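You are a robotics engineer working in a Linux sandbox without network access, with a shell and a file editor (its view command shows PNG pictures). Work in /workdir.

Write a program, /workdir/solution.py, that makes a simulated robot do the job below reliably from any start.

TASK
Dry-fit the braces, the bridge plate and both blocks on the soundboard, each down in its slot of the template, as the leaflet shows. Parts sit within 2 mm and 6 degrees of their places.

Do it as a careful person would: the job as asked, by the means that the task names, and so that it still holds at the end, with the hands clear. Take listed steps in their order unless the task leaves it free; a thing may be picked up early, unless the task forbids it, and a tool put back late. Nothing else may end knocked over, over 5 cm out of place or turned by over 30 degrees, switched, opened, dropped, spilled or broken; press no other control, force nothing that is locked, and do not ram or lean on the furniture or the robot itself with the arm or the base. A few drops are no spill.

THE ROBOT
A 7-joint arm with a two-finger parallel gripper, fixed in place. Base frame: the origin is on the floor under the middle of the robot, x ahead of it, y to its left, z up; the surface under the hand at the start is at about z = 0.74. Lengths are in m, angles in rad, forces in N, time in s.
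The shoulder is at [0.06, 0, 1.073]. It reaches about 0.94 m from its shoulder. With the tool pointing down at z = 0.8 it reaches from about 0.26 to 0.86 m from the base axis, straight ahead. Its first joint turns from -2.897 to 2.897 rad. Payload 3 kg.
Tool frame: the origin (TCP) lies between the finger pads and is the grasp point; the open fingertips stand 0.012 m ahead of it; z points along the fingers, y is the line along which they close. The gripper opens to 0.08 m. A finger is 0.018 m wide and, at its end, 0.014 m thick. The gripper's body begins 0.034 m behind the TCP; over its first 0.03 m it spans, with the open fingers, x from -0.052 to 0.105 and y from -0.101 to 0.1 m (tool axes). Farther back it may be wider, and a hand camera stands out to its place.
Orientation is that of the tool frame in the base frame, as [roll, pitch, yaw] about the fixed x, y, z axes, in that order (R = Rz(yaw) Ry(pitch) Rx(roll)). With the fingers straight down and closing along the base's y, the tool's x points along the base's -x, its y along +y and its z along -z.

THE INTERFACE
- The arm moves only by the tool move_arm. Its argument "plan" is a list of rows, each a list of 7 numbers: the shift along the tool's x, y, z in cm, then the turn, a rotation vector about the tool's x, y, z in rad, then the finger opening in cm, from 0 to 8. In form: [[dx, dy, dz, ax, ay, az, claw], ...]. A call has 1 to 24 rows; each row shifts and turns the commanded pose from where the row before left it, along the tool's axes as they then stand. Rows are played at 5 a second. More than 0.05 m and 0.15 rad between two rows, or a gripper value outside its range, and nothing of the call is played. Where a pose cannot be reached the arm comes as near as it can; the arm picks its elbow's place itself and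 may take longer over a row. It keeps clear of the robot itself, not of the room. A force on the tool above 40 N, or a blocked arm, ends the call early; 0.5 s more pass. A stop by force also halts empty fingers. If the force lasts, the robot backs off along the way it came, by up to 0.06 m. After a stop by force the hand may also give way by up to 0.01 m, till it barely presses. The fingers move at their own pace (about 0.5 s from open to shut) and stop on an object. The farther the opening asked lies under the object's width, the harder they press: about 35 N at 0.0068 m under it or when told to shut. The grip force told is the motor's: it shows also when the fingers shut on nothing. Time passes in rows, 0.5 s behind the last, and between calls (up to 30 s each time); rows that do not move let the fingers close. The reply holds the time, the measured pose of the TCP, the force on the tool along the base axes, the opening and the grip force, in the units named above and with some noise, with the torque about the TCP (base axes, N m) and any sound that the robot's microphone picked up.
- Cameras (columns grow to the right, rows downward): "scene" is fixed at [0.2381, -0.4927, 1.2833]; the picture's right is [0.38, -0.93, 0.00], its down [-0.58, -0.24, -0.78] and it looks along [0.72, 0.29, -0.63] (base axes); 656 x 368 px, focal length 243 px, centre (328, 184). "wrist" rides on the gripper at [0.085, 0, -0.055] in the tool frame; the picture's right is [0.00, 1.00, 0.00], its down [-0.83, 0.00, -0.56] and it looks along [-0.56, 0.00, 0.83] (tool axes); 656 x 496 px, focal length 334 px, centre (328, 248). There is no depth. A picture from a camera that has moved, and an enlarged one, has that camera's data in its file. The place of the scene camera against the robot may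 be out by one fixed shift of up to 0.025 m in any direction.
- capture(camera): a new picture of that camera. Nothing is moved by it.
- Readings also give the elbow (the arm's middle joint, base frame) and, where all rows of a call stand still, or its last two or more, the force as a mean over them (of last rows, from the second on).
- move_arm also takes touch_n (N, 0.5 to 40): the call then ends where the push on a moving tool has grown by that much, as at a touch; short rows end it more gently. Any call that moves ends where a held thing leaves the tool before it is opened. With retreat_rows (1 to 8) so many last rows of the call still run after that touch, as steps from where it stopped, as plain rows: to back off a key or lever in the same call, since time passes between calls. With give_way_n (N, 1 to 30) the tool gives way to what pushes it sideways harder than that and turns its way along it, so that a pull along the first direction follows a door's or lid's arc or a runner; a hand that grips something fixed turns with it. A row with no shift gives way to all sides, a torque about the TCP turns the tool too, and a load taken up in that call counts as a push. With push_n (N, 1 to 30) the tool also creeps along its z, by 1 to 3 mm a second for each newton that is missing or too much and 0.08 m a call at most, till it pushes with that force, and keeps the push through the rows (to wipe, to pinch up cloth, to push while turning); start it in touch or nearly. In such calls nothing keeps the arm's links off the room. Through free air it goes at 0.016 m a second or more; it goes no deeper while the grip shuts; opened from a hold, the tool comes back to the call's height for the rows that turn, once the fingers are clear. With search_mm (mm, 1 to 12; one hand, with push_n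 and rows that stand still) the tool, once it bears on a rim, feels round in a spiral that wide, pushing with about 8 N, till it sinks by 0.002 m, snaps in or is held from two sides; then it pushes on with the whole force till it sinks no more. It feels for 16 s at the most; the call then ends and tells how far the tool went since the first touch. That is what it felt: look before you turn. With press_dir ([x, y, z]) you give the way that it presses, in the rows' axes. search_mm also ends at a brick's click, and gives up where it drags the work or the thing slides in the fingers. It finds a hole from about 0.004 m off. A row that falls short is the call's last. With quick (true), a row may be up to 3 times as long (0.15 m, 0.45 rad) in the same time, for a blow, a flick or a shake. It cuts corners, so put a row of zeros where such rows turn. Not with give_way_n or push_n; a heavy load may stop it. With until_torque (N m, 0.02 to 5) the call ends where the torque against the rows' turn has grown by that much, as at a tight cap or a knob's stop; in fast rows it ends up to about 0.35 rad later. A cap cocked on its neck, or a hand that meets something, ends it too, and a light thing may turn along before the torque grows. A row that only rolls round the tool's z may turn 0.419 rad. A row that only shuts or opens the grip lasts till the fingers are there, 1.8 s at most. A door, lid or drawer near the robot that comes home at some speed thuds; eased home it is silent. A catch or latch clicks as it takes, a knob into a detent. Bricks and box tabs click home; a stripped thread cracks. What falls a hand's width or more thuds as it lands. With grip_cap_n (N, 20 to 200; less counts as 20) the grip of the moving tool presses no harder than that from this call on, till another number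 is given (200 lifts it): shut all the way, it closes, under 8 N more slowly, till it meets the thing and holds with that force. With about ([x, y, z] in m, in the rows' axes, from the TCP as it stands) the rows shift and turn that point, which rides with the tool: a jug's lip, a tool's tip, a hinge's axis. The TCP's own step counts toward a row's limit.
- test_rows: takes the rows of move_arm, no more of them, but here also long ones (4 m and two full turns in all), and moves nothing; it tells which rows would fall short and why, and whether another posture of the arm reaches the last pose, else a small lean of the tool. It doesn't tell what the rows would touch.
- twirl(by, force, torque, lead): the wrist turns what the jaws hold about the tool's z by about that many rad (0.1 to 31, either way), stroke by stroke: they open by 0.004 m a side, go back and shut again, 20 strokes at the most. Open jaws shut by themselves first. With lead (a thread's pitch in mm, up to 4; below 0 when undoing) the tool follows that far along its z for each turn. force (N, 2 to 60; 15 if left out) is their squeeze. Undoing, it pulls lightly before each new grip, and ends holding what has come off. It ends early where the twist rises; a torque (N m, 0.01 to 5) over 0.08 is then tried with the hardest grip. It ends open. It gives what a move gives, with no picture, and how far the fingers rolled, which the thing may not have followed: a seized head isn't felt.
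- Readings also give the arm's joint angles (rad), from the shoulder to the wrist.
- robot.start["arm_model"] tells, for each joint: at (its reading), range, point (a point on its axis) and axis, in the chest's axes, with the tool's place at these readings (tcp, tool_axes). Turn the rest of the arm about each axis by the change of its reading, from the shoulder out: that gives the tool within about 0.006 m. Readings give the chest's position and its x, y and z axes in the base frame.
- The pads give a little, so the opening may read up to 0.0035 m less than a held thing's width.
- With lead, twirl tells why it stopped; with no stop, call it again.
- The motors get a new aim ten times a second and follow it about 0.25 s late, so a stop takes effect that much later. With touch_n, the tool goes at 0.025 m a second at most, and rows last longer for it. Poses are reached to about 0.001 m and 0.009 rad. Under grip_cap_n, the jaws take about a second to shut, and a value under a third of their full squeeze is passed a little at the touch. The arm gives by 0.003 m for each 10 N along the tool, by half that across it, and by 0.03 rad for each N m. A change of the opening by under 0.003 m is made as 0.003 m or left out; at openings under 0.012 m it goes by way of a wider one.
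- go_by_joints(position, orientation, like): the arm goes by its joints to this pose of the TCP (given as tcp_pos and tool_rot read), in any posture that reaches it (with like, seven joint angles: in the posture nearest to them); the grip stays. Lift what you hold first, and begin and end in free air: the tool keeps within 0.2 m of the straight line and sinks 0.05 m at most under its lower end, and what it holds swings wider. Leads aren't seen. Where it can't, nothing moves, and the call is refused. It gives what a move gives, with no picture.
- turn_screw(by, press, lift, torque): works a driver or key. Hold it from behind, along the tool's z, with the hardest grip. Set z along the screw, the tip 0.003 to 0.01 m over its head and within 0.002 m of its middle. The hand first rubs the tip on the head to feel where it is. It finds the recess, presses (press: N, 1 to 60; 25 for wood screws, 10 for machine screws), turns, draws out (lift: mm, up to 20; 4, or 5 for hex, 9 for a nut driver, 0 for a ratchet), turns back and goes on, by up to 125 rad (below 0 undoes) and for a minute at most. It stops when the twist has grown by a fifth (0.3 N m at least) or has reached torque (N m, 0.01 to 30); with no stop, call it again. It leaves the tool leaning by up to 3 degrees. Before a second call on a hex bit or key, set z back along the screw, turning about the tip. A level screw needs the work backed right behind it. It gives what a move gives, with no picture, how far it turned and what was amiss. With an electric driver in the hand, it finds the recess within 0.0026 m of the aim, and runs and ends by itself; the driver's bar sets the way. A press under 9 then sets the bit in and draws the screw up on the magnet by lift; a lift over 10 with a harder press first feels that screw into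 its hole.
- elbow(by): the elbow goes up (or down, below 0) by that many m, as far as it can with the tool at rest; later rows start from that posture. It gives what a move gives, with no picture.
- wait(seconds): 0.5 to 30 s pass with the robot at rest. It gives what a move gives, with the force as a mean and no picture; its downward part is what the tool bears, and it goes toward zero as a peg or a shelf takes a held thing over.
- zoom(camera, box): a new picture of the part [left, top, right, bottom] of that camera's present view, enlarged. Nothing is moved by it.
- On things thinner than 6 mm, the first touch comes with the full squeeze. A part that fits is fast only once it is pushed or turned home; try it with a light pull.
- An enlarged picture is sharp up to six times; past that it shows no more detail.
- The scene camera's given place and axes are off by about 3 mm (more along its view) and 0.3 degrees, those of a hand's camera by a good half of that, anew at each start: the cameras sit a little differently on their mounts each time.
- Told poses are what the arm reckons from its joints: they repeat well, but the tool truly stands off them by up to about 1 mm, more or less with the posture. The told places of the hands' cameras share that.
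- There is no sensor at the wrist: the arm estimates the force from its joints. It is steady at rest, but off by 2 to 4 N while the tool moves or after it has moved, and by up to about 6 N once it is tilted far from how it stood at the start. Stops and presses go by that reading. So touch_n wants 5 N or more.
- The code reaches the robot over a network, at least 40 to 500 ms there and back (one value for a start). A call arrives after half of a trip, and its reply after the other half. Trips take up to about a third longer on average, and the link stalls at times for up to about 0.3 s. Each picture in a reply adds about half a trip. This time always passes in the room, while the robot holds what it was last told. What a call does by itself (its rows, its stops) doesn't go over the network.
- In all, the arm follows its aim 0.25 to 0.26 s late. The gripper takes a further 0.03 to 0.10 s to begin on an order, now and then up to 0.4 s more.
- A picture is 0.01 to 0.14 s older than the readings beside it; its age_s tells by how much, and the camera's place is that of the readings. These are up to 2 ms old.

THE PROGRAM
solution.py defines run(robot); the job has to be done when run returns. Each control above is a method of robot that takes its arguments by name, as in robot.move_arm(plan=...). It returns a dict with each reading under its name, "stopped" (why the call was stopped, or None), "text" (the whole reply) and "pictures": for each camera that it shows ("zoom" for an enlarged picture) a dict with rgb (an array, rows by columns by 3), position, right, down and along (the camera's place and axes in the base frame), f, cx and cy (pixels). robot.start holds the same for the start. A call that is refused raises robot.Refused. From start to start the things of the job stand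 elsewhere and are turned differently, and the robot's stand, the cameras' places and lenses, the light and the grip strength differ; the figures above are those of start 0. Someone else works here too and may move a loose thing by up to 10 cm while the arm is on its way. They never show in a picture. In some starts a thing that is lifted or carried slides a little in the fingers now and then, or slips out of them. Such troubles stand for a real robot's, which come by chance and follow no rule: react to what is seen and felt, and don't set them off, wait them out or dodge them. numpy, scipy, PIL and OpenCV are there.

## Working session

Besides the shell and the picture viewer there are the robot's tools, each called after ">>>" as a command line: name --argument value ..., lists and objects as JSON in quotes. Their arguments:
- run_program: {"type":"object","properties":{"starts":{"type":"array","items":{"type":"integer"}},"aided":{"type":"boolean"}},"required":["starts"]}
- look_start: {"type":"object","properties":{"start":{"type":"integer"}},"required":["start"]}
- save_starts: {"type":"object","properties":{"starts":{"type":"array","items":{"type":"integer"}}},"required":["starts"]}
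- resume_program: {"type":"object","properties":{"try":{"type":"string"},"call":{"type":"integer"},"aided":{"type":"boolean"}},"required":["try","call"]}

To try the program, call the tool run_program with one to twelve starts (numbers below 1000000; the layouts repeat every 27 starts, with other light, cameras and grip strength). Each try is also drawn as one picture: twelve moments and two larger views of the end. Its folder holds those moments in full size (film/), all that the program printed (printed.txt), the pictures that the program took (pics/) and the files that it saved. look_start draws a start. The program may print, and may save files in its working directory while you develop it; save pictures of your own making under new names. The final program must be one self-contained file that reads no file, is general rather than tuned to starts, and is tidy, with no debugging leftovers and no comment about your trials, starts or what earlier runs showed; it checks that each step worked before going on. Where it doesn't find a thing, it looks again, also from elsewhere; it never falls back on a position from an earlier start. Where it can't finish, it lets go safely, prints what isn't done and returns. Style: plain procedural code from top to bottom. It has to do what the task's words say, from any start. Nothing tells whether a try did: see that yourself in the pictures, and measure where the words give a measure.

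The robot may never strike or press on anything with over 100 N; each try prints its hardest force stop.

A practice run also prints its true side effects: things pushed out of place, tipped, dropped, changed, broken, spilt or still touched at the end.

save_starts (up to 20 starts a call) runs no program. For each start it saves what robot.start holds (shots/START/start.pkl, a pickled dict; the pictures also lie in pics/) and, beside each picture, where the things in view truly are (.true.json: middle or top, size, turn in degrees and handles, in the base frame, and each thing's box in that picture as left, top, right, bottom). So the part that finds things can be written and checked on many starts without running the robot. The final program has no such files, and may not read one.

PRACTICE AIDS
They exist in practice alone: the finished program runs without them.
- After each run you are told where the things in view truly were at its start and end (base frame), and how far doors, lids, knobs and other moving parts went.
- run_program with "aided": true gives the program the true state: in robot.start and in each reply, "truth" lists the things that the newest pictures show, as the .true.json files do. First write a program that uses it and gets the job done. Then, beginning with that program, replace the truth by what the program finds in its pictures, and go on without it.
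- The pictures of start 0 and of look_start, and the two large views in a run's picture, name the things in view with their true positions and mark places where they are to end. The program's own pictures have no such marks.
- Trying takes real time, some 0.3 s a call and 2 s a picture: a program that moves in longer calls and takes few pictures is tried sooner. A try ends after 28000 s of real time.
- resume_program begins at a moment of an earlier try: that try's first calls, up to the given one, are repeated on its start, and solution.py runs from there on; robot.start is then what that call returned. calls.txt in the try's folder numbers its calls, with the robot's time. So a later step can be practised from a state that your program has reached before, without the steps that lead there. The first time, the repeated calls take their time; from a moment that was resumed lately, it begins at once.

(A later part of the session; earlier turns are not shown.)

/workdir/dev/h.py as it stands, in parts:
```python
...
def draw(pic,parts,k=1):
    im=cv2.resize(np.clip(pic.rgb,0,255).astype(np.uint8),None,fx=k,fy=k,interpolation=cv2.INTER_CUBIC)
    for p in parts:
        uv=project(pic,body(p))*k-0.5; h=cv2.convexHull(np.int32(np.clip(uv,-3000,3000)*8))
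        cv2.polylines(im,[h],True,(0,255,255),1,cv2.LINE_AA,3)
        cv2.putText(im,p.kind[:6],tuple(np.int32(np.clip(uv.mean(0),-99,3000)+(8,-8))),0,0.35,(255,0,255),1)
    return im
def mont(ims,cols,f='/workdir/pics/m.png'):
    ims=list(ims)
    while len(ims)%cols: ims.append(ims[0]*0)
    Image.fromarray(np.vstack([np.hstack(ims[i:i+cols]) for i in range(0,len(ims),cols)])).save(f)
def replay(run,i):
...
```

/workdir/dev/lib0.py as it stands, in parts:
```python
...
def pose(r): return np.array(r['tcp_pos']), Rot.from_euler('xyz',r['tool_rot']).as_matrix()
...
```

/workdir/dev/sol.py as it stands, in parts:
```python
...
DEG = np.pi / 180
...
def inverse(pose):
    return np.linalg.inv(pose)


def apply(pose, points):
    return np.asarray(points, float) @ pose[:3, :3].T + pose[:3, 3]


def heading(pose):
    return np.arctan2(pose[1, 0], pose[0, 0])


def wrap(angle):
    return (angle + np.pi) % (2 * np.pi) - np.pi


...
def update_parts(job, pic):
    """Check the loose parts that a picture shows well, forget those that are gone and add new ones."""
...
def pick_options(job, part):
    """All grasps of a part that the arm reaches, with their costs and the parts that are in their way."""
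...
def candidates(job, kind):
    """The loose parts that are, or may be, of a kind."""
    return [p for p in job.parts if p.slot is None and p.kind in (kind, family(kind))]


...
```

>>> run_program --starts '[78,42,43,44,47,48,49,58]' --aided true

```text
start 78: the program ran to its end; ended at 1511 s after 606 calls; force stops 0; side effects: none; picture: runs/052_start78/film.png
truly, at the start (base frame, m): lower cross brace middle [0.749, 0.216, 0.748], turned 0.0 degrees; upper cross brace middle [0.742, 0.255, 0.747], turned 2.0 degrees; transverse bar middle [0.638, 0.297, 0.747], turned 3.0 degrees; long tone bar middle [0.677, 0.342, 0.746], turned 4.0 degrees; short tone bar middle [0.634, 0.396, 0.746], turned 24.0 degrees; finger brace middle [0.547, -0.337, 0.746], turned -33.0 degrees; finger brace middle [0.615, -0.352, 0.746], turned -8.0 degrees; finger brace middle [0.457, -0.37, 0.746], turned 6.0 degrees; finger brace middle [0.609, -0.324, 0.746], turned 5.0 degrees; finger brace middle [0.648, -0.476, 0.746], turned 29.0 degrees; finger brace middle [0.608, -0.431, 0.746], turned 19.0 degrees; cedar brace middle [0.48, -0.428, 0.745], turned -26.0 degrees; cedar brace middle [0.755, -0.387, 0.745], turned 32.0 degrees; cedar brace middle [0.456, -0.47, 0.745], turned 22.0 degrees; cedar brace middle [0.59, -0.549, 0.745], turned -28.0 degrees; neck block middle [0.864, -0.324, 0.774], turned -101.0 degrees
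truly, at the end (base frame, m): lower cross brace middle [0.749, 0.216, 0.748], turned 0.0 degrees; upper cross brace middle [0.742, 0.255, 0.747], turned 2.0 degrees; transverse bar middle [0.638, 0.297, 0.747], turned 3.0 degrees; long tone bar middle [0.677, 0.342, 0.746], turned 4.0 degrees; short tone bar middle [0.634, 0.396, 0.746], turned 24.0 degrees; finger brace middle [0.547, -0.337, 0.746], turned -33.0 degrees; finger brace middle [0.615, -0.352, 0.746], turned -8.0 degrees; finger brace middle [0.457, -0.37, 0.746], turned 6.0 degrees; finger brace middle [0.609, -0.324, 0.746], turned 5.0 degrees; finger brace middle [0.648, -0.476, 0.746], turned 29.0 degrees; finger brace middle [0.608, -0.431, 0.746], turned 19.0 degrees; cedar brace middle [0.48, -0.428, 0.745], turned -26.0 degrees; cedar brace middle [0.755, -0.387, 0.745], turned 32.0 degrees; cedar brace middle [0.456, -0.47, 0.745], turned 22.0 degrees; cedar brace middle [0.395, -0.525, 0.746], turned -46.0 degrees; neck block middle [0.864, -0.324, 0.774], turned -101.0 degrees
Not fitted: bridge plate, lower cross brace, upper cross brace, long tone bar, short tone bar, finger brace, finger brace, finger brace, finger brace, finger brace, finger brace, transverse bar, cedar brace, cedar brace, cedar brace, cedar brace, neck block, tail block

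start 42: the program ran to its end; ended at 1048 s after 433 calls; force stops 0; side effects: none; picture: runs/052_start42/film.png
truly, at the start (base frame, m): lower cross brace middle [0.67, 0.19, 0.748], turned -4.0 degrees; upper cross brace middle [0.719, 0.242, 0.747], turned 0.0 degrees; transverse bar middle [0.669, 0.287, 0.747], turned -6.0 degrees; long tone bar middle [0.621, 0.328, 0.746], turned 0.0 degrees; short tone bar middle [0.621, 0.411, 0.746], turned -22.0 degrees; finger brace middle [0.481, -0.353, 0.746], turned 2.0 degrees; finger brace middle [0.626, -0.339, 0.746], turned 7.0 degrees; finger brace middle [0.519, -0.39, 0.746], turned -17.0 degrees; finger brace middle [0.635, -0.394, 0.746], turned -11.0 degrees; finger brace middle [0.552, -0.426, 0.746], turned -5.0 degrees; finger brace middle [0.65, -0.425, 0.746], turned 0.0 degrees; cedar brace middle [0.533, -0.461, 0.745], turned -15.0 degrees; cedar brace middle [0.626, -0.457, 0.745], turned -8.0 degrees; cedar brace middle [0.594, -0.564, 0.745], turned -7.0 degrees; cedar brace middle [0.724, -0.451, 0.745], turned -15.0 degrees; neck block middle [0.812, -0.354, 0.774], turned -59.0 degrees
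truly, at the end (base frame, m): lower cross brace middle [0.67, 0.19, 0.748], turned -4.0 degrees; upper cross brace middle [0.719, 0.242, 0.747], turned 0.0 degrees; transverse bar middle [0.669, 0.287, 0.747], turned -6.0 degrees; long tone bar middle [0.621, 0.328, 0.746], turned 0.0 degrees; short tone bar middle [0.621, 0.411, 0.746], turned -22.0 degrees; finger brace middle [0.481, -0.353, 0.746], turned 2.0 degrees; finger brace middle [0.626, -0.339, 0.746], turned 7.0 degrees; finger brace middle [0.519, -0.39, 0.746], turned -17.0 degrees; finger brace middle [0.635, -0.394, 0.746], turned -11.0 degrees; finger brace middle [0.552, -0.426, 0.746], turned -5.0 degrees; finger brace middle [0.65, -0.425, 0.746], turned 0.0 degrees; cedar brace middle [0.533, -0.461, 0.745], turned -15.0 degrees; cedar brace middle [0.626, -0.457, 0.745], turned -8.0 degrees; cedar brace middle [0.594, -0.564, 0.745], turned -7.0 degrees; cedar brace middle [0.724, -0.451, 0.745], turned -15.0 degrees; neck block middle [0.812, -0.354, 0.774], turned -59.0 degrees
Not fitted: bridge plate, lower cross brace, upper cross brace, long tone bar, short tone bar, finger brace, finger brace, finger brace, finger brace, finger brace, finger brace, transverse bar, cedar brace, cedar brace, cedar brace, cedar brace, neck block, tail block

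start 43: the program ran to its end; ended at 813 s after 336 calls; force stops 0; side effects: none; picture: runs/052_start43/film.png
truly, at the start (base frame, m): lower cross brace middle [0.76, 0.194, 0.748], turned 2.0 degrees; upper cross brace middle [0.711, 0.24, 0.747], turned -3.0 degrees; transverse bar middle [0.662, 0.288, 0.747], turned -2.0 degrees; long tone bar middle [0.727, 0.318, 0.746], turned 1.0 degrees; short tone bar middle [0.696, 0.351, 0.746], turned -7.0 degrees; finger brace middle [0.433, -0.255, 0.746], turned -28.0 degrees; finger brace middle [0.581, -0.344, 0.746], turned -34.0 degrees; finger brace middle [0.463, -0.312, 0.746], turned -21.0 degrees; finger brace middle [0.681, -0.348, 0.746], turned 0.0 degrees; finger brace middle [0.533, -0.405, 0.746], turned -21.0 degrees; finger brace middle [0.714, -0.42, 0.746], turned 34.0 degrees; cedar brace middle [0.443, -0.389, 0.745], turned -25.0 degrees; cedar brace middle [0.618, -0.471, 0.745], turned 10.0 degrees; cedar brace middle [0.521, -0.537, 0.745], turned -18.0 degrees; cedar brace middle [0.541, -0.466, 0.745], turned 33.0 degrees; neck block middle [0.806, -0.354, 0.774], turned -103.0 degrees
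truly, at the end (base frame, m): lower cross brace middle [0.634, -0.055, 0.768], turned -45.0 degrees; upper cross brace middle [0.694, -0.055, 0.768], turned -135.0 degrees; transverse bar middle [0.665, -0.207, 0.768], turned 0.0 degrees; long tone bar middle [0.67, 0.041, 0.767], turned 13.0 degrees; short tone bar middle [0.641, 0.069, 0.767], turned 13.0 degrees; finger brace middle [0.557, -0.023, 0.767], turned 45.0 degrees; finger brace middle [0.717, -0.08, 0.767], turned -45.0 degrees; finger brace middle [0.585, -0.051, 0.767], turned 45.0 degrees; finger brace middle [0.613, -0.08, 0.767], turned 45.0 degrees; finger brace middle [0.745, -0.052, 0.767], turned -45.0 degrees; finger brace middle [0.772, -0.023, 0.767], turned -45.0 degrees; cedar brace middle [0.722, -0.238, 0.766], turned 0.0 degrees; cedar brace middle [0.613, -0.176, 0.766], turned 90.0 degrees; cedar brace middle [0.608, -0.238, 0.766], turned 0.0 degrees; cedar brace middle [0.717, -0.176, 0.766], turned 90.0 degrees; neck block middle [0.665, -0.257, 0.795], turned -90.0 degrees
All parts sit in their slots.

start 44: the program ran to its end; ended at 1007 s after 343 calls; force stops 0; side effects: none; picture: runs/052_start44/film.png
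truly, at the start (base frame, m): lower cross brace middle [0.694, 0.201, 0.748], turned 5.0 degrees; upper cross brace middle [0.693, 0.25, 0.747], turned -4.0 degrees; transverse bar middle [0.635, 0.297, 0.747], turned 1.0 degrees; long tone bar middle [0.707, 0.337, 0.746], turned -3.0 degrees; short tone bar middle [0.708, 0.407, 0.746], turned -39.0 degrees; finger brace middle [0.492, -0.363, 0.746], turned -19.0 degrees; finger brace middle [0.57, -0.329, 0.746], turned -4.0 degrees; finger brace middle [0.641, -0.337, 0.746], turned 2.0 degrees; finger brace middle [0.58, -0.365, 0.746], turned 4.0 degrees; finger brace middle [0.588, -0.403, 0.746], turned -29.0 degrees; cedar brace middle [0.484, -0.444, 0.745], turned -5.0 degrees; cedar brace middle [0.615, -0.471, 0.745], turned 12.0 degrees; cedar brace middle [0.693, -0.541, 0.745], turned -23.0 degrees; cedar brace middle [0.617, -0.514, 0.745], turned -23.0 degrees; neck block middle [0.825, -0.354, 0.774], turned -105.0 degrees; tail block middle [0.747, -0.392, 0.774], turned -79.0 degrees
truly, at the end (base frame, m): lower cross brace middle [0.635, -0.055, 0.768], turned -45.0 degrees; upper cross brace middle [0.696, -0.055, 0.768], turned -135.0 degrees; transverse bar middle [0.665, -0.207, 0.768], turned 0.0 degrees; long tone bar middle [0.67, 0.041, 0.767], turned 13.0 degrees; short tone bar middle [0.641, 0.069, 0.767], turned 13.0 degrees; finger brace middle [0.716, -0.079, 0.767], turned -46.0 degrees; finger brace middle [0.557, -0.023, 0.767], turned 45.0 degrees; finger brace middle [0.586, -0.051, 0.767], turned 45.0 degrees; finger brace middle [0.614, -0.079, 0.767], turned 46.0 degrees; finger brace middle [0.745, -0.051, 0.767], turned -45.0 degrees; finger brace middle [0.772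, -0.023, 0.767], turned -45.0 degrees; cedar brace middle [0.722, -0.238, 0.766], turned 0.0 degrees; cedar brace middle [0.613, -0.176, 0.766], turned 90.0 degrees; cedar brace middle [0.608, -0.238, 0.766], turned 0.0 degrees; cedar brace middle [0.717, -0.176, 0.766], turned -90.0 degrees; neck block middle [0.665, -0.257, 0.795], turned -90.0 degrees
All parts sit in their slots.

start 47: the program ran to its end; ended at 1093 s after 386 calls; force stops 1, the hardest at 40 N; side effects: none; picture: runs/052_start47/film.png
truly, at the start (base frame, m): lower cross brace middle [0.603, 0.204, 0.748], turned 4.0 degrees; upper cross brace middle [0.659, 0.248, 0.747], turned 4.0 degrees; transverse bar middle [0.642, 0.302, 0.747], turned 1.0 degrees; long tone bar middle [0.601, 0.336, 0.746], turned 5.0 degrees; short tone bar middle [0.65, 0.418, 0.746], turned -3.0 degrees; finger brace middle [0.461, -0.265, 0.746], turned 19.0 degrees; finger brace middle [0.618, -0.35, 0.746], turned 30.0 degrees; finger brace middle [0.481, -0.351, 0.746], turned 34.0 degrees; finger brace middle [0.708, -0.339, 0.746], turned -4.0 degrees; finger brace middle [0.551, -0.378, 0.746], turned -21.0 degrees; finger brace middle [0.612, -0.428, 0.746], turned -5.0 degrees; cedar brace middle [0.502, -0.454, 0.745], turned 14.0 degrees; cedar brace middle [0.754, -0.504, 0.745], turned 0.0 degrees; cedar brace middle [0.44, -0.422, 0.745], turned 20.0 degrees; cedar brace middle [0.57, -0.471, 0.745], turned 10.0 degrees; neck block middle [0.793, -0.347, 0.774], turned -79.0 degrees
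truly, at the end (base frame, m): lower cross brace middle [0.635, -0.055, 0.768], turned -45.0 degrees; upper cross brace middle [0.695, -0.055, 0.768], turned -135.0 degrees; transverse bar middle [0.665, -0.206, 0.768], turned 0.0 degrees; long tone bar middle [0.67, 0.041, 0.767], turned 13.0 degrees; short tone bar middle [0.641, 0.069, 0.767], turned 13.0 degrees; finger brace middle [0.586, -0.051, 0.767], turned 46.0 degrees; finger brace middle [0.614, -0.08, 0.767], turned 45.0 degrees; finger brace middle [0.717, -0.079, 0.767], turned -45.0 degrees; finger brace middle [0.557, -0.023, 0.767], turned 45.0 degrees; finger brace middle [0.745, -0.051, 0.767], turned -45.0 degrees; finger brace middle [0.772, -0.023, 0.767], turned -45.0 degrees; cedar brace middle [0.613, -0.176, 0.766], turned 90.0 degrees; cedar brace middle [0.608, -0.238, 0.766], turned 0.0 degrees; cedar brace middle [0.722, -0.238, 0.766], turned -1.0 degrees; cedar brace middle [0.717, -0.176, 0.766], turned 90.0 degrees; neck block middle [0.665, -0.257, 0.795], turned -90.0 degrees
All parts sit in their slots.

start 48: the program ran to its end; ended at 876 s after 335 calls; force stops 0; side effects: none; picture: runs/052_start48/film.png
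truly, at the start (base frame, m): lower cross brace middle [0.676, 0.29, 0.748], turned 4.0 degrees; upper cross brace middle [0.733, 0.348, 0.747], turned -1.0 degrees; transverse bar middle [0.714, 0.388, 0.747], turned -1.0 degrees; long tone bar middle [0.669, 0.432, 0.746], turned -11.0 degrees; short tone bar middle [0.671, 0.516, 0.746], turned -29.0 degrees; finger brace middle [0.546, -0.253, 0.746], turned -7.0 degrees; finger brace middle [0.635, -0.245, 0.746], turned 14.0 degrees; finger brace middle [0.581, -0.289, 0.746], turned -12.0 degrees; finger brace middle [0.674, -0.291, 0.746], turned 10.0 degrees; finger brace middle [0.587, -0.373, 0.746], turned 2.0 degrees; finger brace middle [0.614, -0.338, 0.746], turned -12.0 degrees; cedar brace middle [0.475, -0.355, 0.745], turned -29.0 degrees; cedar brace middle [0.511, -0.309, 0.745], turned -13.0 degrees; cedar brace middle [0.651, -0.375, 0.745], turned -5.0 degrees; cedar brace middle [0.609, -0.43, 0.745], turned -28.0 degrees; neck block middle [0.783, -0.234, 0.774], turned -89.0 degrees
truly, at the end (base frame, m): lower cross brace middle [0.635, 0.045, 0.768], turned -45.0 degrees; upper cross brace middle [0.695, 0.045, 0.768], turned -135.0 degrees; transverse bar middle [0.665, -0.107, 0.768], turned 0.0 degrees; long tone bar middle [0.67, 0.141, 0.767], turned 13.0 degrees; short tone bar middle [0.641, 0.169, 0.767], turned 13.0 degrees; finger brace middle [0.557, 0.076, 0.767], turned 45.0 degrees; finger brace middle [0.585, 0.048, 0.767], turned 45.0 degrees; finger brace middle [0.716, 0.02, 0.767], turned -45.0 degrees; finger brace middle [0.614, 0.02, 0.767], turned 45.0 degrees; finger brace middle [0.772, 0.077, 0.767], turned -45.0 degrees; finger brace middle [0.744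, 0.049, 0.767], turned -45.0 degrees; cedar brace middle [0.722, -0.138, 0.766], turned 0.0 degrees; cedar brace middle [0.608, -0.138, 0.766], turned 0.0 degrees; cedar brace middle [0.613, -0.076, 0.766], turned -90.0 degrees; cedar brace middle [0.717, -0.076, 0.766], turned -90.0 degrees; neck block middle [0.665, -0.157, 0.795], turned -90.0 degrees
All parts sit in their slots.

start 49: the program ran to its end; ended at 1005 s after 353 calls; force stops 0; side effects: none; picture: runs/052_start49/film.png
truly, at the start (base frame, m): lower cross brace middle [0.691, 0.21, 0.748], turned 3.0 degrees; upper cross brace middle [0.601, 0.25, 0.747], turned -4.0 degrees; transverse bar middle [0.636, 0.299, 0.747], turned -4.0 degrees; long tone bar middle [0.675, 0.33, 0.746], turned 0.0 degrees; short tone bar middle [0.582, 0.396, 0.746], turned -6.0 degrees; finger brace middle [0.558, -0.337, 0.746], turned -19.0 degrees; finger brace middle [0.66, -0.352, 0.746], turned -12.0 degrees; finger brace middle [0.462, -0.345, 0.746], turned -9.0 degrees; finger brace middle [0.582, -0.379, 0.746], turned 20.0 degrees; finger brace middle [0.567, -0.434, 0.746], turned 10.0 degrees; finger brace middle [0.683, -0.447, 0.746], turned 3.0 degrees; cedar brace middle [0.467, -0.394, 0.745], turned 3.0 degrees; cedar brace middle [0.581, -0.468, 0.745], turned 17.0 degrees; cedar brace middle [0.578, -0.539, 0.745], turned -17.0 degrees; cedar brace middle [0.521, -0.506, 0.745], turned -5.0 degrees; neck block middle [0.844, -0.332, 0.774], turned -64.0 degrees
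truly, at the end (base frame, m): lower cross brace middle [0.635, -0.054, 0.768], turned -45.0 degrees; upper cross brace middle [0.695, -0.054, 0.768], turned -135.0 degrees; transverse bar middle [0.665, -0.207, 0.768], turned 0.0 degrees; long tone bar middle [0.67, 0.041, 0.767], turned 13.0 degrees; short tone bar middle [0.641, 0.069, 0.767], turned 13.0 degrees; finger brace middle [0.557, -0.023, 0.767], turned 45.0 degrees; finger brace middle [0.614, -0.079, 0.767], turned 46.0 degrees; finger brace middle [0.586, -0.051, 0.767], turned 45.0 degrees; finger brace middle [0.716, -0.079, 0.767], turned -45.0 degrees; finger brace middle [0.744, -0.051, 0.767], turned -45.0 degrees; finger brace middle [0.773, -0.023, 0.767], turned -45.0 degrees; cedar brace middle [0.722, -0.238, 0.766], turned -1.0 degrees; cedar brace middle [0.613, -0.175, 0.766], turned 90.0 degrees; cedar brace middle [0.608, -0.238, 0.766], turned 0.0 degrees; cedar brace middle [0.717, -0.176, 0.766], turned -90.0 degrees; neck block middle [0.665, -0.257, 0.795], turned -90.0 degrees
All parts sit in their slots.

start 58: the program ran to its end; ended at 926 s after 368 calls; force stops 0; side effects: none; picture: runs/052_start58/film.png
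truly, at the start (base frame, m): lower cross brace middle [0.682, 0.192, 0.748], turned 4.0 degrees; upper cross brace middle [0.674, 0.252, 0.747], turned 2.0 degrees; transverse bar middle [0.71, 0.305, 0.747], turned 1.0 degrees; long tone bar middle [0.68, 0.34, 0.746], turned -5.0 degrees; short tone bar middle [0.626, 0.413, 0.746], turned 6.0 degrees; finger brace middle [0.562, -0.344, 0.746], turned 27.0 degrees; finger brace middle [0.689, -0.351, 0.746], turned -8.0 degrees; finger brace middle [0.516, -0.389, 0.746], turned 11.0 degrees; finger brace middle [0.633, -0.396, 0.746], turned 2.0 degrees; finger brace middle [0.489, -0.317, 0.746], turned -17.0 degrees; finger brace middle [0.644, -0.43, 0.746], turned -2.0 degrees; cedar brace middle [0.479, -0.481, 0.745], turned -17.0 degrees; cedar brace middle [0.726, -0.447, 0.745], turned 6.0 degrees; cedar brace middle [0.603, -0.474, 0.745], turned 26.0 degrees; cedar brace middle [0.755, -0.545, 0.745], turned -25.0 degrees; neck block middle [0.822, -0.368, 0.774], turned -119.0 degrees
truly, at the end (base frame, m): lower cross brace middle [0.635, -0.055, 0.768], turned -45.0 degrees; upper cross brace middle [0.694, -0.055, 0.768], turned -135.0 degrees; transverse bar middle [0.665, -0.207, 0.768], turned 0.0 degrees; long tone bar middle [0.67, 0.041, 0.767], turned 13.0 degrees; short tone bar middle [0.641, 0.069, 0.767], turned 13.0 degrees; finger brace middle [0.613, -0.08, 0.767], turned 45.0 degrees; finger brace middle [0.585, -0.051, 0.767], turned 45.0 degrees; finger brace middle [0.716, -0.08, 0.767], turned -45.0 degrees; finger brace middle [0.744, -0.051, 0.767], turned -45.0 degrees; finger brace middle [0.557, -0.023, 0.767], turned 45.0 degrees; finger brace middle [0.772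, -0.023, 0.767], turned -45.0 degrees; cedar brace middle [0.717, -0.176, 0.766], turned -89.0 degrees; cedar brace middle [0.722, -0.238, 0.766], turned 0.0 degrees; cedar brace middle [0.613, -0.176, 0.766], turned 90.0 degrees; cedar brace middle [0.608, -0.238, 0.766], turned 180.0 degrees; neck block middle [0.665, -0.257, 0.795], turned -90.0 degrees
All parts sit in their slots.
```

```bash
cd /workdir; python3 dev/sm.py 1100 '052_start78' '052_start42' | cut -c1-1100;  python3 dev/sm.py 500 '052_start4[34789]' '052_start58' | grep -v "^  17 (.*seated tail[^p]*$\|end bad\|  ok" | cut -c1-520
```

```text
== 052_start78
  0 ('bridge plate', 0, 77, 0) plan cedar[0|0 180.0 0] 0.00 False p5 plan bridge[-54.0|0 150.0 0] 43.68 False p6 TROUBLE 0.00 p7 p8 p9 p10 p11 found bridge plate [138.8 -416.8 -21.0 | 0 0 43.6] True p12 p13 p14 found bridge plate [138.7 -416.8 -21.0 | 0 0 43.4] True p15 p16 p17 p18 found bridge plate [138.6 -416.9 -21.0 | 0 0 43.4] True p19 p20 p21 found bridge plate [138.6 -416.9 -21.0 | 0 0 43.3] True p22 p23 p24 p25 found bridge plate [138.5 -416.5 -21.0 | 0 0 43.5] True p26 p27 p28 p29 found bridge plate [138.6 -416.6 -21.0 | 0 0 43.6] True p30 p31 p32 p33 p34 found bridge plate [139.2 -416.5 -21.0 | 0 0 43.6] True p35 p36 p37 p38 found bridge plate [139.3 -416.6 -21.0 | 0 0 44.1] True p39 p40 p41 p42 p43 p44 p45 p46 p47 p48 p49 p50 p51 p52 p53 found bridge plate [138.7 -416.7 -21.0 | 0 0 43.0] True p54 p55 p56 p57 found bridge plate [138.7 -416.7 -21.0 | 0 0 42.9] True p58 p59 p60 p61 p62 found bridge plate [138.6 -416.5 -21.0 | 0 0 43.4] True p63 p64 p65 p66 found bridge plate [138.6 -416.5 -21.0 | 0 0 43.4] True p67 p68 p69 p70 p71 found bridge plate [138.7 -416.6 -21.0 | 0 0 
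  ok 
== 052_start42
  0 ('bridge plate', 0, 77, 0) plan bridge[-52.9|0 156.0 0] 39.18 False p5 TROUBLE 0.00 p6 p7 p8 p9 p10 p11 found bridge plate [231.3 -436.1 -21.0 | 0 0 -156.8] True p12 p13 found bridge plate [228.2 -437.4 -21.0 | 0 0 -156.7] True p14 p15 found bridge plate [228.2 -437.4 -21.0 | 0 0 -156.7] True p16 p17 found bridge plate [228.3 -437.4 -21.0 | 0 0 -156.7] True p18 p19 found bridge plate [228.3 -437.4 -21.0 | 0 0 -156.7] True p20 p21 found bridge plate [228.2 -437.4 -21.0 | 0 0 -156.7] True p22 p23 found bridge plate [228.2 -437.4 -21.0 | 0 0 -156.7] True p24 p25 found bridge plate [228.4 -437.4 -21.0 | 0 0 -156.7] True p26 p27 p28 p29 p30 p31 p32 p33 p34 p35 p36 p37 p38 p39 p40 found bridge plate [227.0 -438.2 -21.0 | 0 0 -156.6] True p41 p42 found bridge plate [227.0 -438.1 -21.0 | 0 0 -156.7] True p43 p44 found bridge plate [227.0 -438.2 -21.0 | 0 0 -156.7] True p45 p46 found bridge plate [227.0 -438.1 -21.0 | 0 0 -156.6] True p47 p48 found bridge plate [227.0 -438.2 -21.0 | 0 0 -156.7] True p49 p50 found bridge plate [227.1 -438.1 -21.0 | 0 0 -156.7] True p51 p52 found bridge pla
  ok 
== 052_start43
  0 ('bridge plate', 0, 77, 0) plan bridge[-49.7|0 172.0 0] 3.95 True p8 p9 held [0.6 -0.3 0 | 0 0 -0.1] 0.83 1.00 [1 1] down [-1.1 0.2 4.8 | -0.1 -0.1 0] p10 seated bridge T(lowe [ 95 203] z-21/-9 t0) [-1.3 2.9 0 | 0 0 -0.7] 3.93 0.34 0.95 p11 p12 found bridge plate [-1.3 78.0 3.0 | 0 0 -0.3] True p13 seated bridge T(lowe [ 95 203] z-21/-9 t0) [0 -0.1 0 | 0 0 0] 0.12 0.34 1.00 
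== 052_start44
  0 ('bridge plate', 0, 77, 0) plan tail[-9.5|0 180.0 0] 0.66 False p5 plan bridge[-40.9|0 156.0 0] 32.45 False p6 plan bridge[0|0 180.0 0] 0.47 True p7 p8 held [-0.7 0.1 0 | 0 0 -0.3] 0.86 0.99 [1 1] down [-0.7 0.8 4.1 | 0.2 0 -0.3] p9 seated bridge T(lowe [ 29 209] z-21/-9 t0) [-0.3 -0.3 0 | 0 0 0.1] 0.51 0.34 1.00 
== 052_start47
  0 ('bridge plate', 0, 77, 0) plan tail[-1.7|0 172.0 0] 0.93 False p5 plan bridge[-52.9|0 156.0 0] 35.98 False p6 plan bridge[0|0 180.0 0] 0.47 True p7 STOP<10: the force on the tool passed its limit at> p8 held [-0.5 -0.6 0 | 0 0 -0.3] 0.84 0.98 [1 1] down [-0.8 0.3 4.0 | 0.1 0.2 0.1] p9 seated bridge T(lowe [-62 212] z-21/-9 t0) [-0.1 -0.2 0 | 0 0 0.2] 0.51 0.34 1.00 
  3 ('long tone bar', 5, 126, 13) plan long[-4.4|0 180.0 0] 0.15 True p17 TROUBLE 0.00 p18 p19 found long tone bar [12.1 465.2 -21.0 | 0 0 5.5] False plan long[-4.4|0 180.0 0] 0.15 True p20 p21 held [0.3 -0.1 0 | 0 0 0.3] 0.76 1.00 [1 1] down [0 0.1 0 | 0 -0.2 0.3] p22 seated long t T(long [0 0] z0/0 t0) [-0.4 -0.3 0 | 0 0 0.1] 0.59 0.51 1.00 
== 052_start48
  0 ('bridge plate', 0, 77, 0) plan bridge[-28.0|0 180.0 0] 0.80 True p5 p6 held [0 -0.3 0 | 0 0 -0.2] 0.75 1.00 [1 0] down [-1.2 -0.1 4.8 | 0 0 0.4] p7 seated bridge T(lowe [  9 198] z-21/-9 t0) [-0.4 -0.3 0 | 0 0 -0.3] 0.73 0.34 1.00 
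== 052_start49
  0 ('bridge plate', 0, 77, 0) plan tail[0|0 180.0 0] 0.00 False p5 plan bridge[-52.9|0 156.0 0] 36.91 False p6 plan bridge[0|0 180.0 0] 0.21 True p7 p8 held [0.6 -0.7 0 | 0 0 -0.1] 0.86 1.00 [1 1] down [-0.7 0.4 4.2 | -0.2 0 0.4] p9 seated bridge T(lowe [ 26 217] z-21/-9 t0) [-0.4 -0.1 0 | 0 0 0] 0.36 0.34 1.00 
  12 ('cedar brace', 52, -91, 90) plan cedar[0|-180.0 0 0] 0.43 True p44 not confirmed p45 p46 found cedar brace [10.7 -433.2 -21.0 | 0 0 159.3] False plan cedar[1.7|0 -172.0 0] 1.42 True p47 p48 held [-0.2 0.5 0 | 0 0 0] 0.37 1.00 [1 0] down [-0.4 0.1 2.0 | -0.1 -0.1 0] feel [-0.9 -1.3 -1. ] p49 seated cedar  T(ceda [ 1 -1] z0/0 t0) [0.6 -0.6 0 | 0 0 -0.8] 1.09 0.57 1.00 
== 052_start58
  0 ('bridge plate', 0, 77, 0) plan tail[0|0 180.0 0] 0.00 False p5 plan bridge[-32.9|0 156.0 0] 32.42 False p6 plan bridge[0|0 180.0 0] 0.47 True p7 p8 held [0 -0.8 0 | 0 0 0] 0.84 1.00 [1 1] down [-0.7 0.6 4.5 | 0.1 -0.1 0.1] p9 seated bridge T(lowe [ 16 200] z-21/-9 t0) [0.1 0 0 | 0 0 -0.1] 0.19 0.34 1.00 
  13 ('cedar brace', -52, -91, 90) plan cedar[0|0 180.0 0] 0.36 True p47 TROUBLE 0.00 p48 p49 found cedar brace [-2.5 -399.4 -21.0 | 0 0 22.4] False plan cedar[0|0 180.0 0] 0.39 True p50 p51 held [-1.4 -0.1 0 | 0 0 -0.1] 0.39 1.00 [1 0] down [-0.1 -0.7 2.6 | -0.4 0.1 0.1] feel [-0.8  0.7 -0.3] p52 seated cedar  T(ceda [0 1] z0/0 t0) [0 0.5 0 | 0 0 0.1] 0.55 0.58 1.00 
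```

```bash
cd /workdir; grep -n -B7 -A2 -m1 "TROUBLE" runs/052_start78/log.txt | cut -c1-220; grep -n -B7 -A2 -m1 "TROUBLE" runs/052_start42/log.txt | cut -c1-220; cd dev; cat > a.py <<'E'
from h import *
ims=[]
for run,i in (('052_start78',6),('052_start78',8),('052_start42',5),('052_start42',7)):
    job,pic=replay(run,i)
    if len(ims)%2==0:
        update_parts(job,pic); job.opening=job.claw
        p=candidates(job,'bridge plate')[0]; print(apply(inverse(job.board),p.pose[:3,3])*1000,heading(p.pose)/DEG,job.__dict__['call'])
        O=pick_options(job,p)
        for o in O[:8]: print('  ',o.hold[:3,3]*1000,o.stance[3:]/DEG,'skew %.0f op %.0f c=%.1f'%(wrap(heading(o.squeezed)-heading(p.pose))/DEG,o.opening*1000,o.cost),[b.kind for b in o.blockers])
    ims.append(draw(pic,job.parts))
mont(ims,2)
E
python3 a.py
```

```text
30-    #28 t=80.8 move 5  -> [ 392.8 -524.9  801.5] op=15.6 g=0 F=[-0.  2.  1.] q=[-0.9  0.6 -0.1  1.9  0.1  0.6 -3.4] e=[ 20 -20 128]  
31-plan bridge plate [-54.0 0.0 5.9 | 0.0 150.0 0.0] 43.68 False
32-    #29 t=90.9 move 22  -> [ 719.4 -532.5  813.1] op=78.8 g=0 F=[-1.  4. -1.] q=[-0.7  1.2 -0.1  0.9  0.7  0.8 -1.2] e=[ 30 -20 110]  
33-  pic 6
34-    #31 t=98.0 move 4 {'touch_n': 8} -> [ 718.2 -531.3  777.5] op=78.8 g=0 F=[0. 0. 1.] q=[-0.7  1.3 -0.1  0.8  0.7  0.7 -1.2] e=[ 31 -21 107]  
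35-    #32 t=100.5 move 10 {'touch_n': 8} -> [ 718.3 -531.3  758.3] op=78.8 g=0 F=[0. 2. 0.] q=[-0.7  1.4 -0.1  0.8  0.7  0.7 -1.2] e=[ 30 -21 105]  
36-    #33 t=101.7 move 1  -> [ 718.4 -531.3  758.5] op=0.0 g=31 F=[1. 1. 0.] q=[-0.7  1.4 -0.1  0.8  0.7  0.7 -1.2] e=[ 30 -21 105]  
37:TROUBLE 0.00
38-    #34 t=103.0 move 1  -> [ 718.4 -531.3  758.4] op=35.9 g=0 F=[1. 1. 0.] q=[-0.7  1.4 -0.1  0.8  0.7  0.7 -1.2] e=[ 30 -21 105]  
39-    #35 t=104.7 move 5  -> [ 718.4 -531.7  803.7] op=35.9 g=0 F=[ 1.  2. -1.] q=[-0.6  1.2 -0.2  0.9  0.7  0.8 -1.2] e=[ 31 -20 109]  
20-plan bridge plate [-52.9 0.0 5.6 | 0.0 156.0 0.0] 39.18 False
21-    #19 t=55.4 move 24  -> [ 718.1 -525.5  981.1] op=80.0 g=0 F=[-1.  0. -0.] q=[-0.9  1.   0.4  1.  -0.1  0.9 -0.7] e=[ 26 -22 119]  
22-    #20 t=57.1 move 5  -> [ 717.3 -525.4  813.9] op=80.0 g=0 F=[ 0. -1.  0.] q=[-0.9  1.2  0.3  1.  -0.1  0.7 -0.7] e=[ 28 -23 111]  
23-  pic 5
24-    #22 t=64.9 move 4 {'touch_n': 8} -> [ 718.  -523.9  778.5] op=80.0 g=0 F=[1. 0. 0.] q=[-0.9  1.3  0.3  0.9 -0.1  0.7 -0.7] e=[ 28 -23 108]  
25-    #23 t=67.5 move 10 {'touch_n': 8} -> [ 717.9 -524.3  759.5] op=80.0 g=0 F=[ 1. -0.  1.] q=[-0.9  1.3  0.3  0.8 -0.1  0.7 -0.7] e=[ 28 -23 106]  
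26-    #24 t=68.8 move 1  -> [ 717.9 -524.3  759.5] op=0.0 g=17 F=[ 1. -0.  1.] q=[-0.9  1.3  0.3  0.8 -0.1  0.7 -0.7] e=[ 28 -23 106]  
27:TROUBLE 0.00
28-    #25 t=69.8 move 1  -> [ 717.9 -524.3  759.5] op=35.9 g=0 F=[ 2. -0.  2.] q=[-0.9  1.3  0.3  0.8 -0.1  0.7 -0.7] e=[ 28 -23 106]  
29-    #26 t=71.4 move 5  -> [ 718.5 -523.6  803.2] op=35.9 g=0 F=[ 1. -0.  1.] q=[-0.9  1.2  0.4  1.  -0.1  0.7 -0.7] e=[ 28 -23 110]  
[ 107.  -436.2   -8.5] 28.269239249860572 30
   [-54.    0.    5.9] [ 4.3 30. ] skew -24 op 79 c=13.6 []
   [-50.    0.    5.9] [ 4.3 30. ] skew -24 op 77 c=16.2 []
   [-54.    0.    5.9] [ 4.3 30. ] skew -24 op 76 c=17.1 []
   [-50.    0.    5.9] [ 4.3 30. ] skew -24 op 73 c=19.5 []
[ 106.  -435.8   -8.1] 19.865709752361496 21
   [-52.9   0.    5.6] [-4.1 24. ] skew -24 op 79 c=9.0 []
   [-52.9   0.    8.6] [-4.1 24. ] skew -24 op 79 c=9.3 []
   [-48.9   0.    5.6] [-4.1 24. ] skew -24 op 77 c=9.8 []
   [-48.9   0.    8.6] [-4.1 24. ] skew -24 op 77 c=10.1 []
   [-44.9   0.    5.6] [-4.1 24. ] skew -24 op 74 c=10.6 []
   [-46.    0.    5.9] [-4.1 30. ] skew -24 op 74 c=10.8 []
   [-44.9   0.    8.6] [-4.1 24. ] skew -24 op 74 c=10.9 []
   [-50.    0.    5.9] [-4.1 30. ] skew -24 op 77 c=11.0 []
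```

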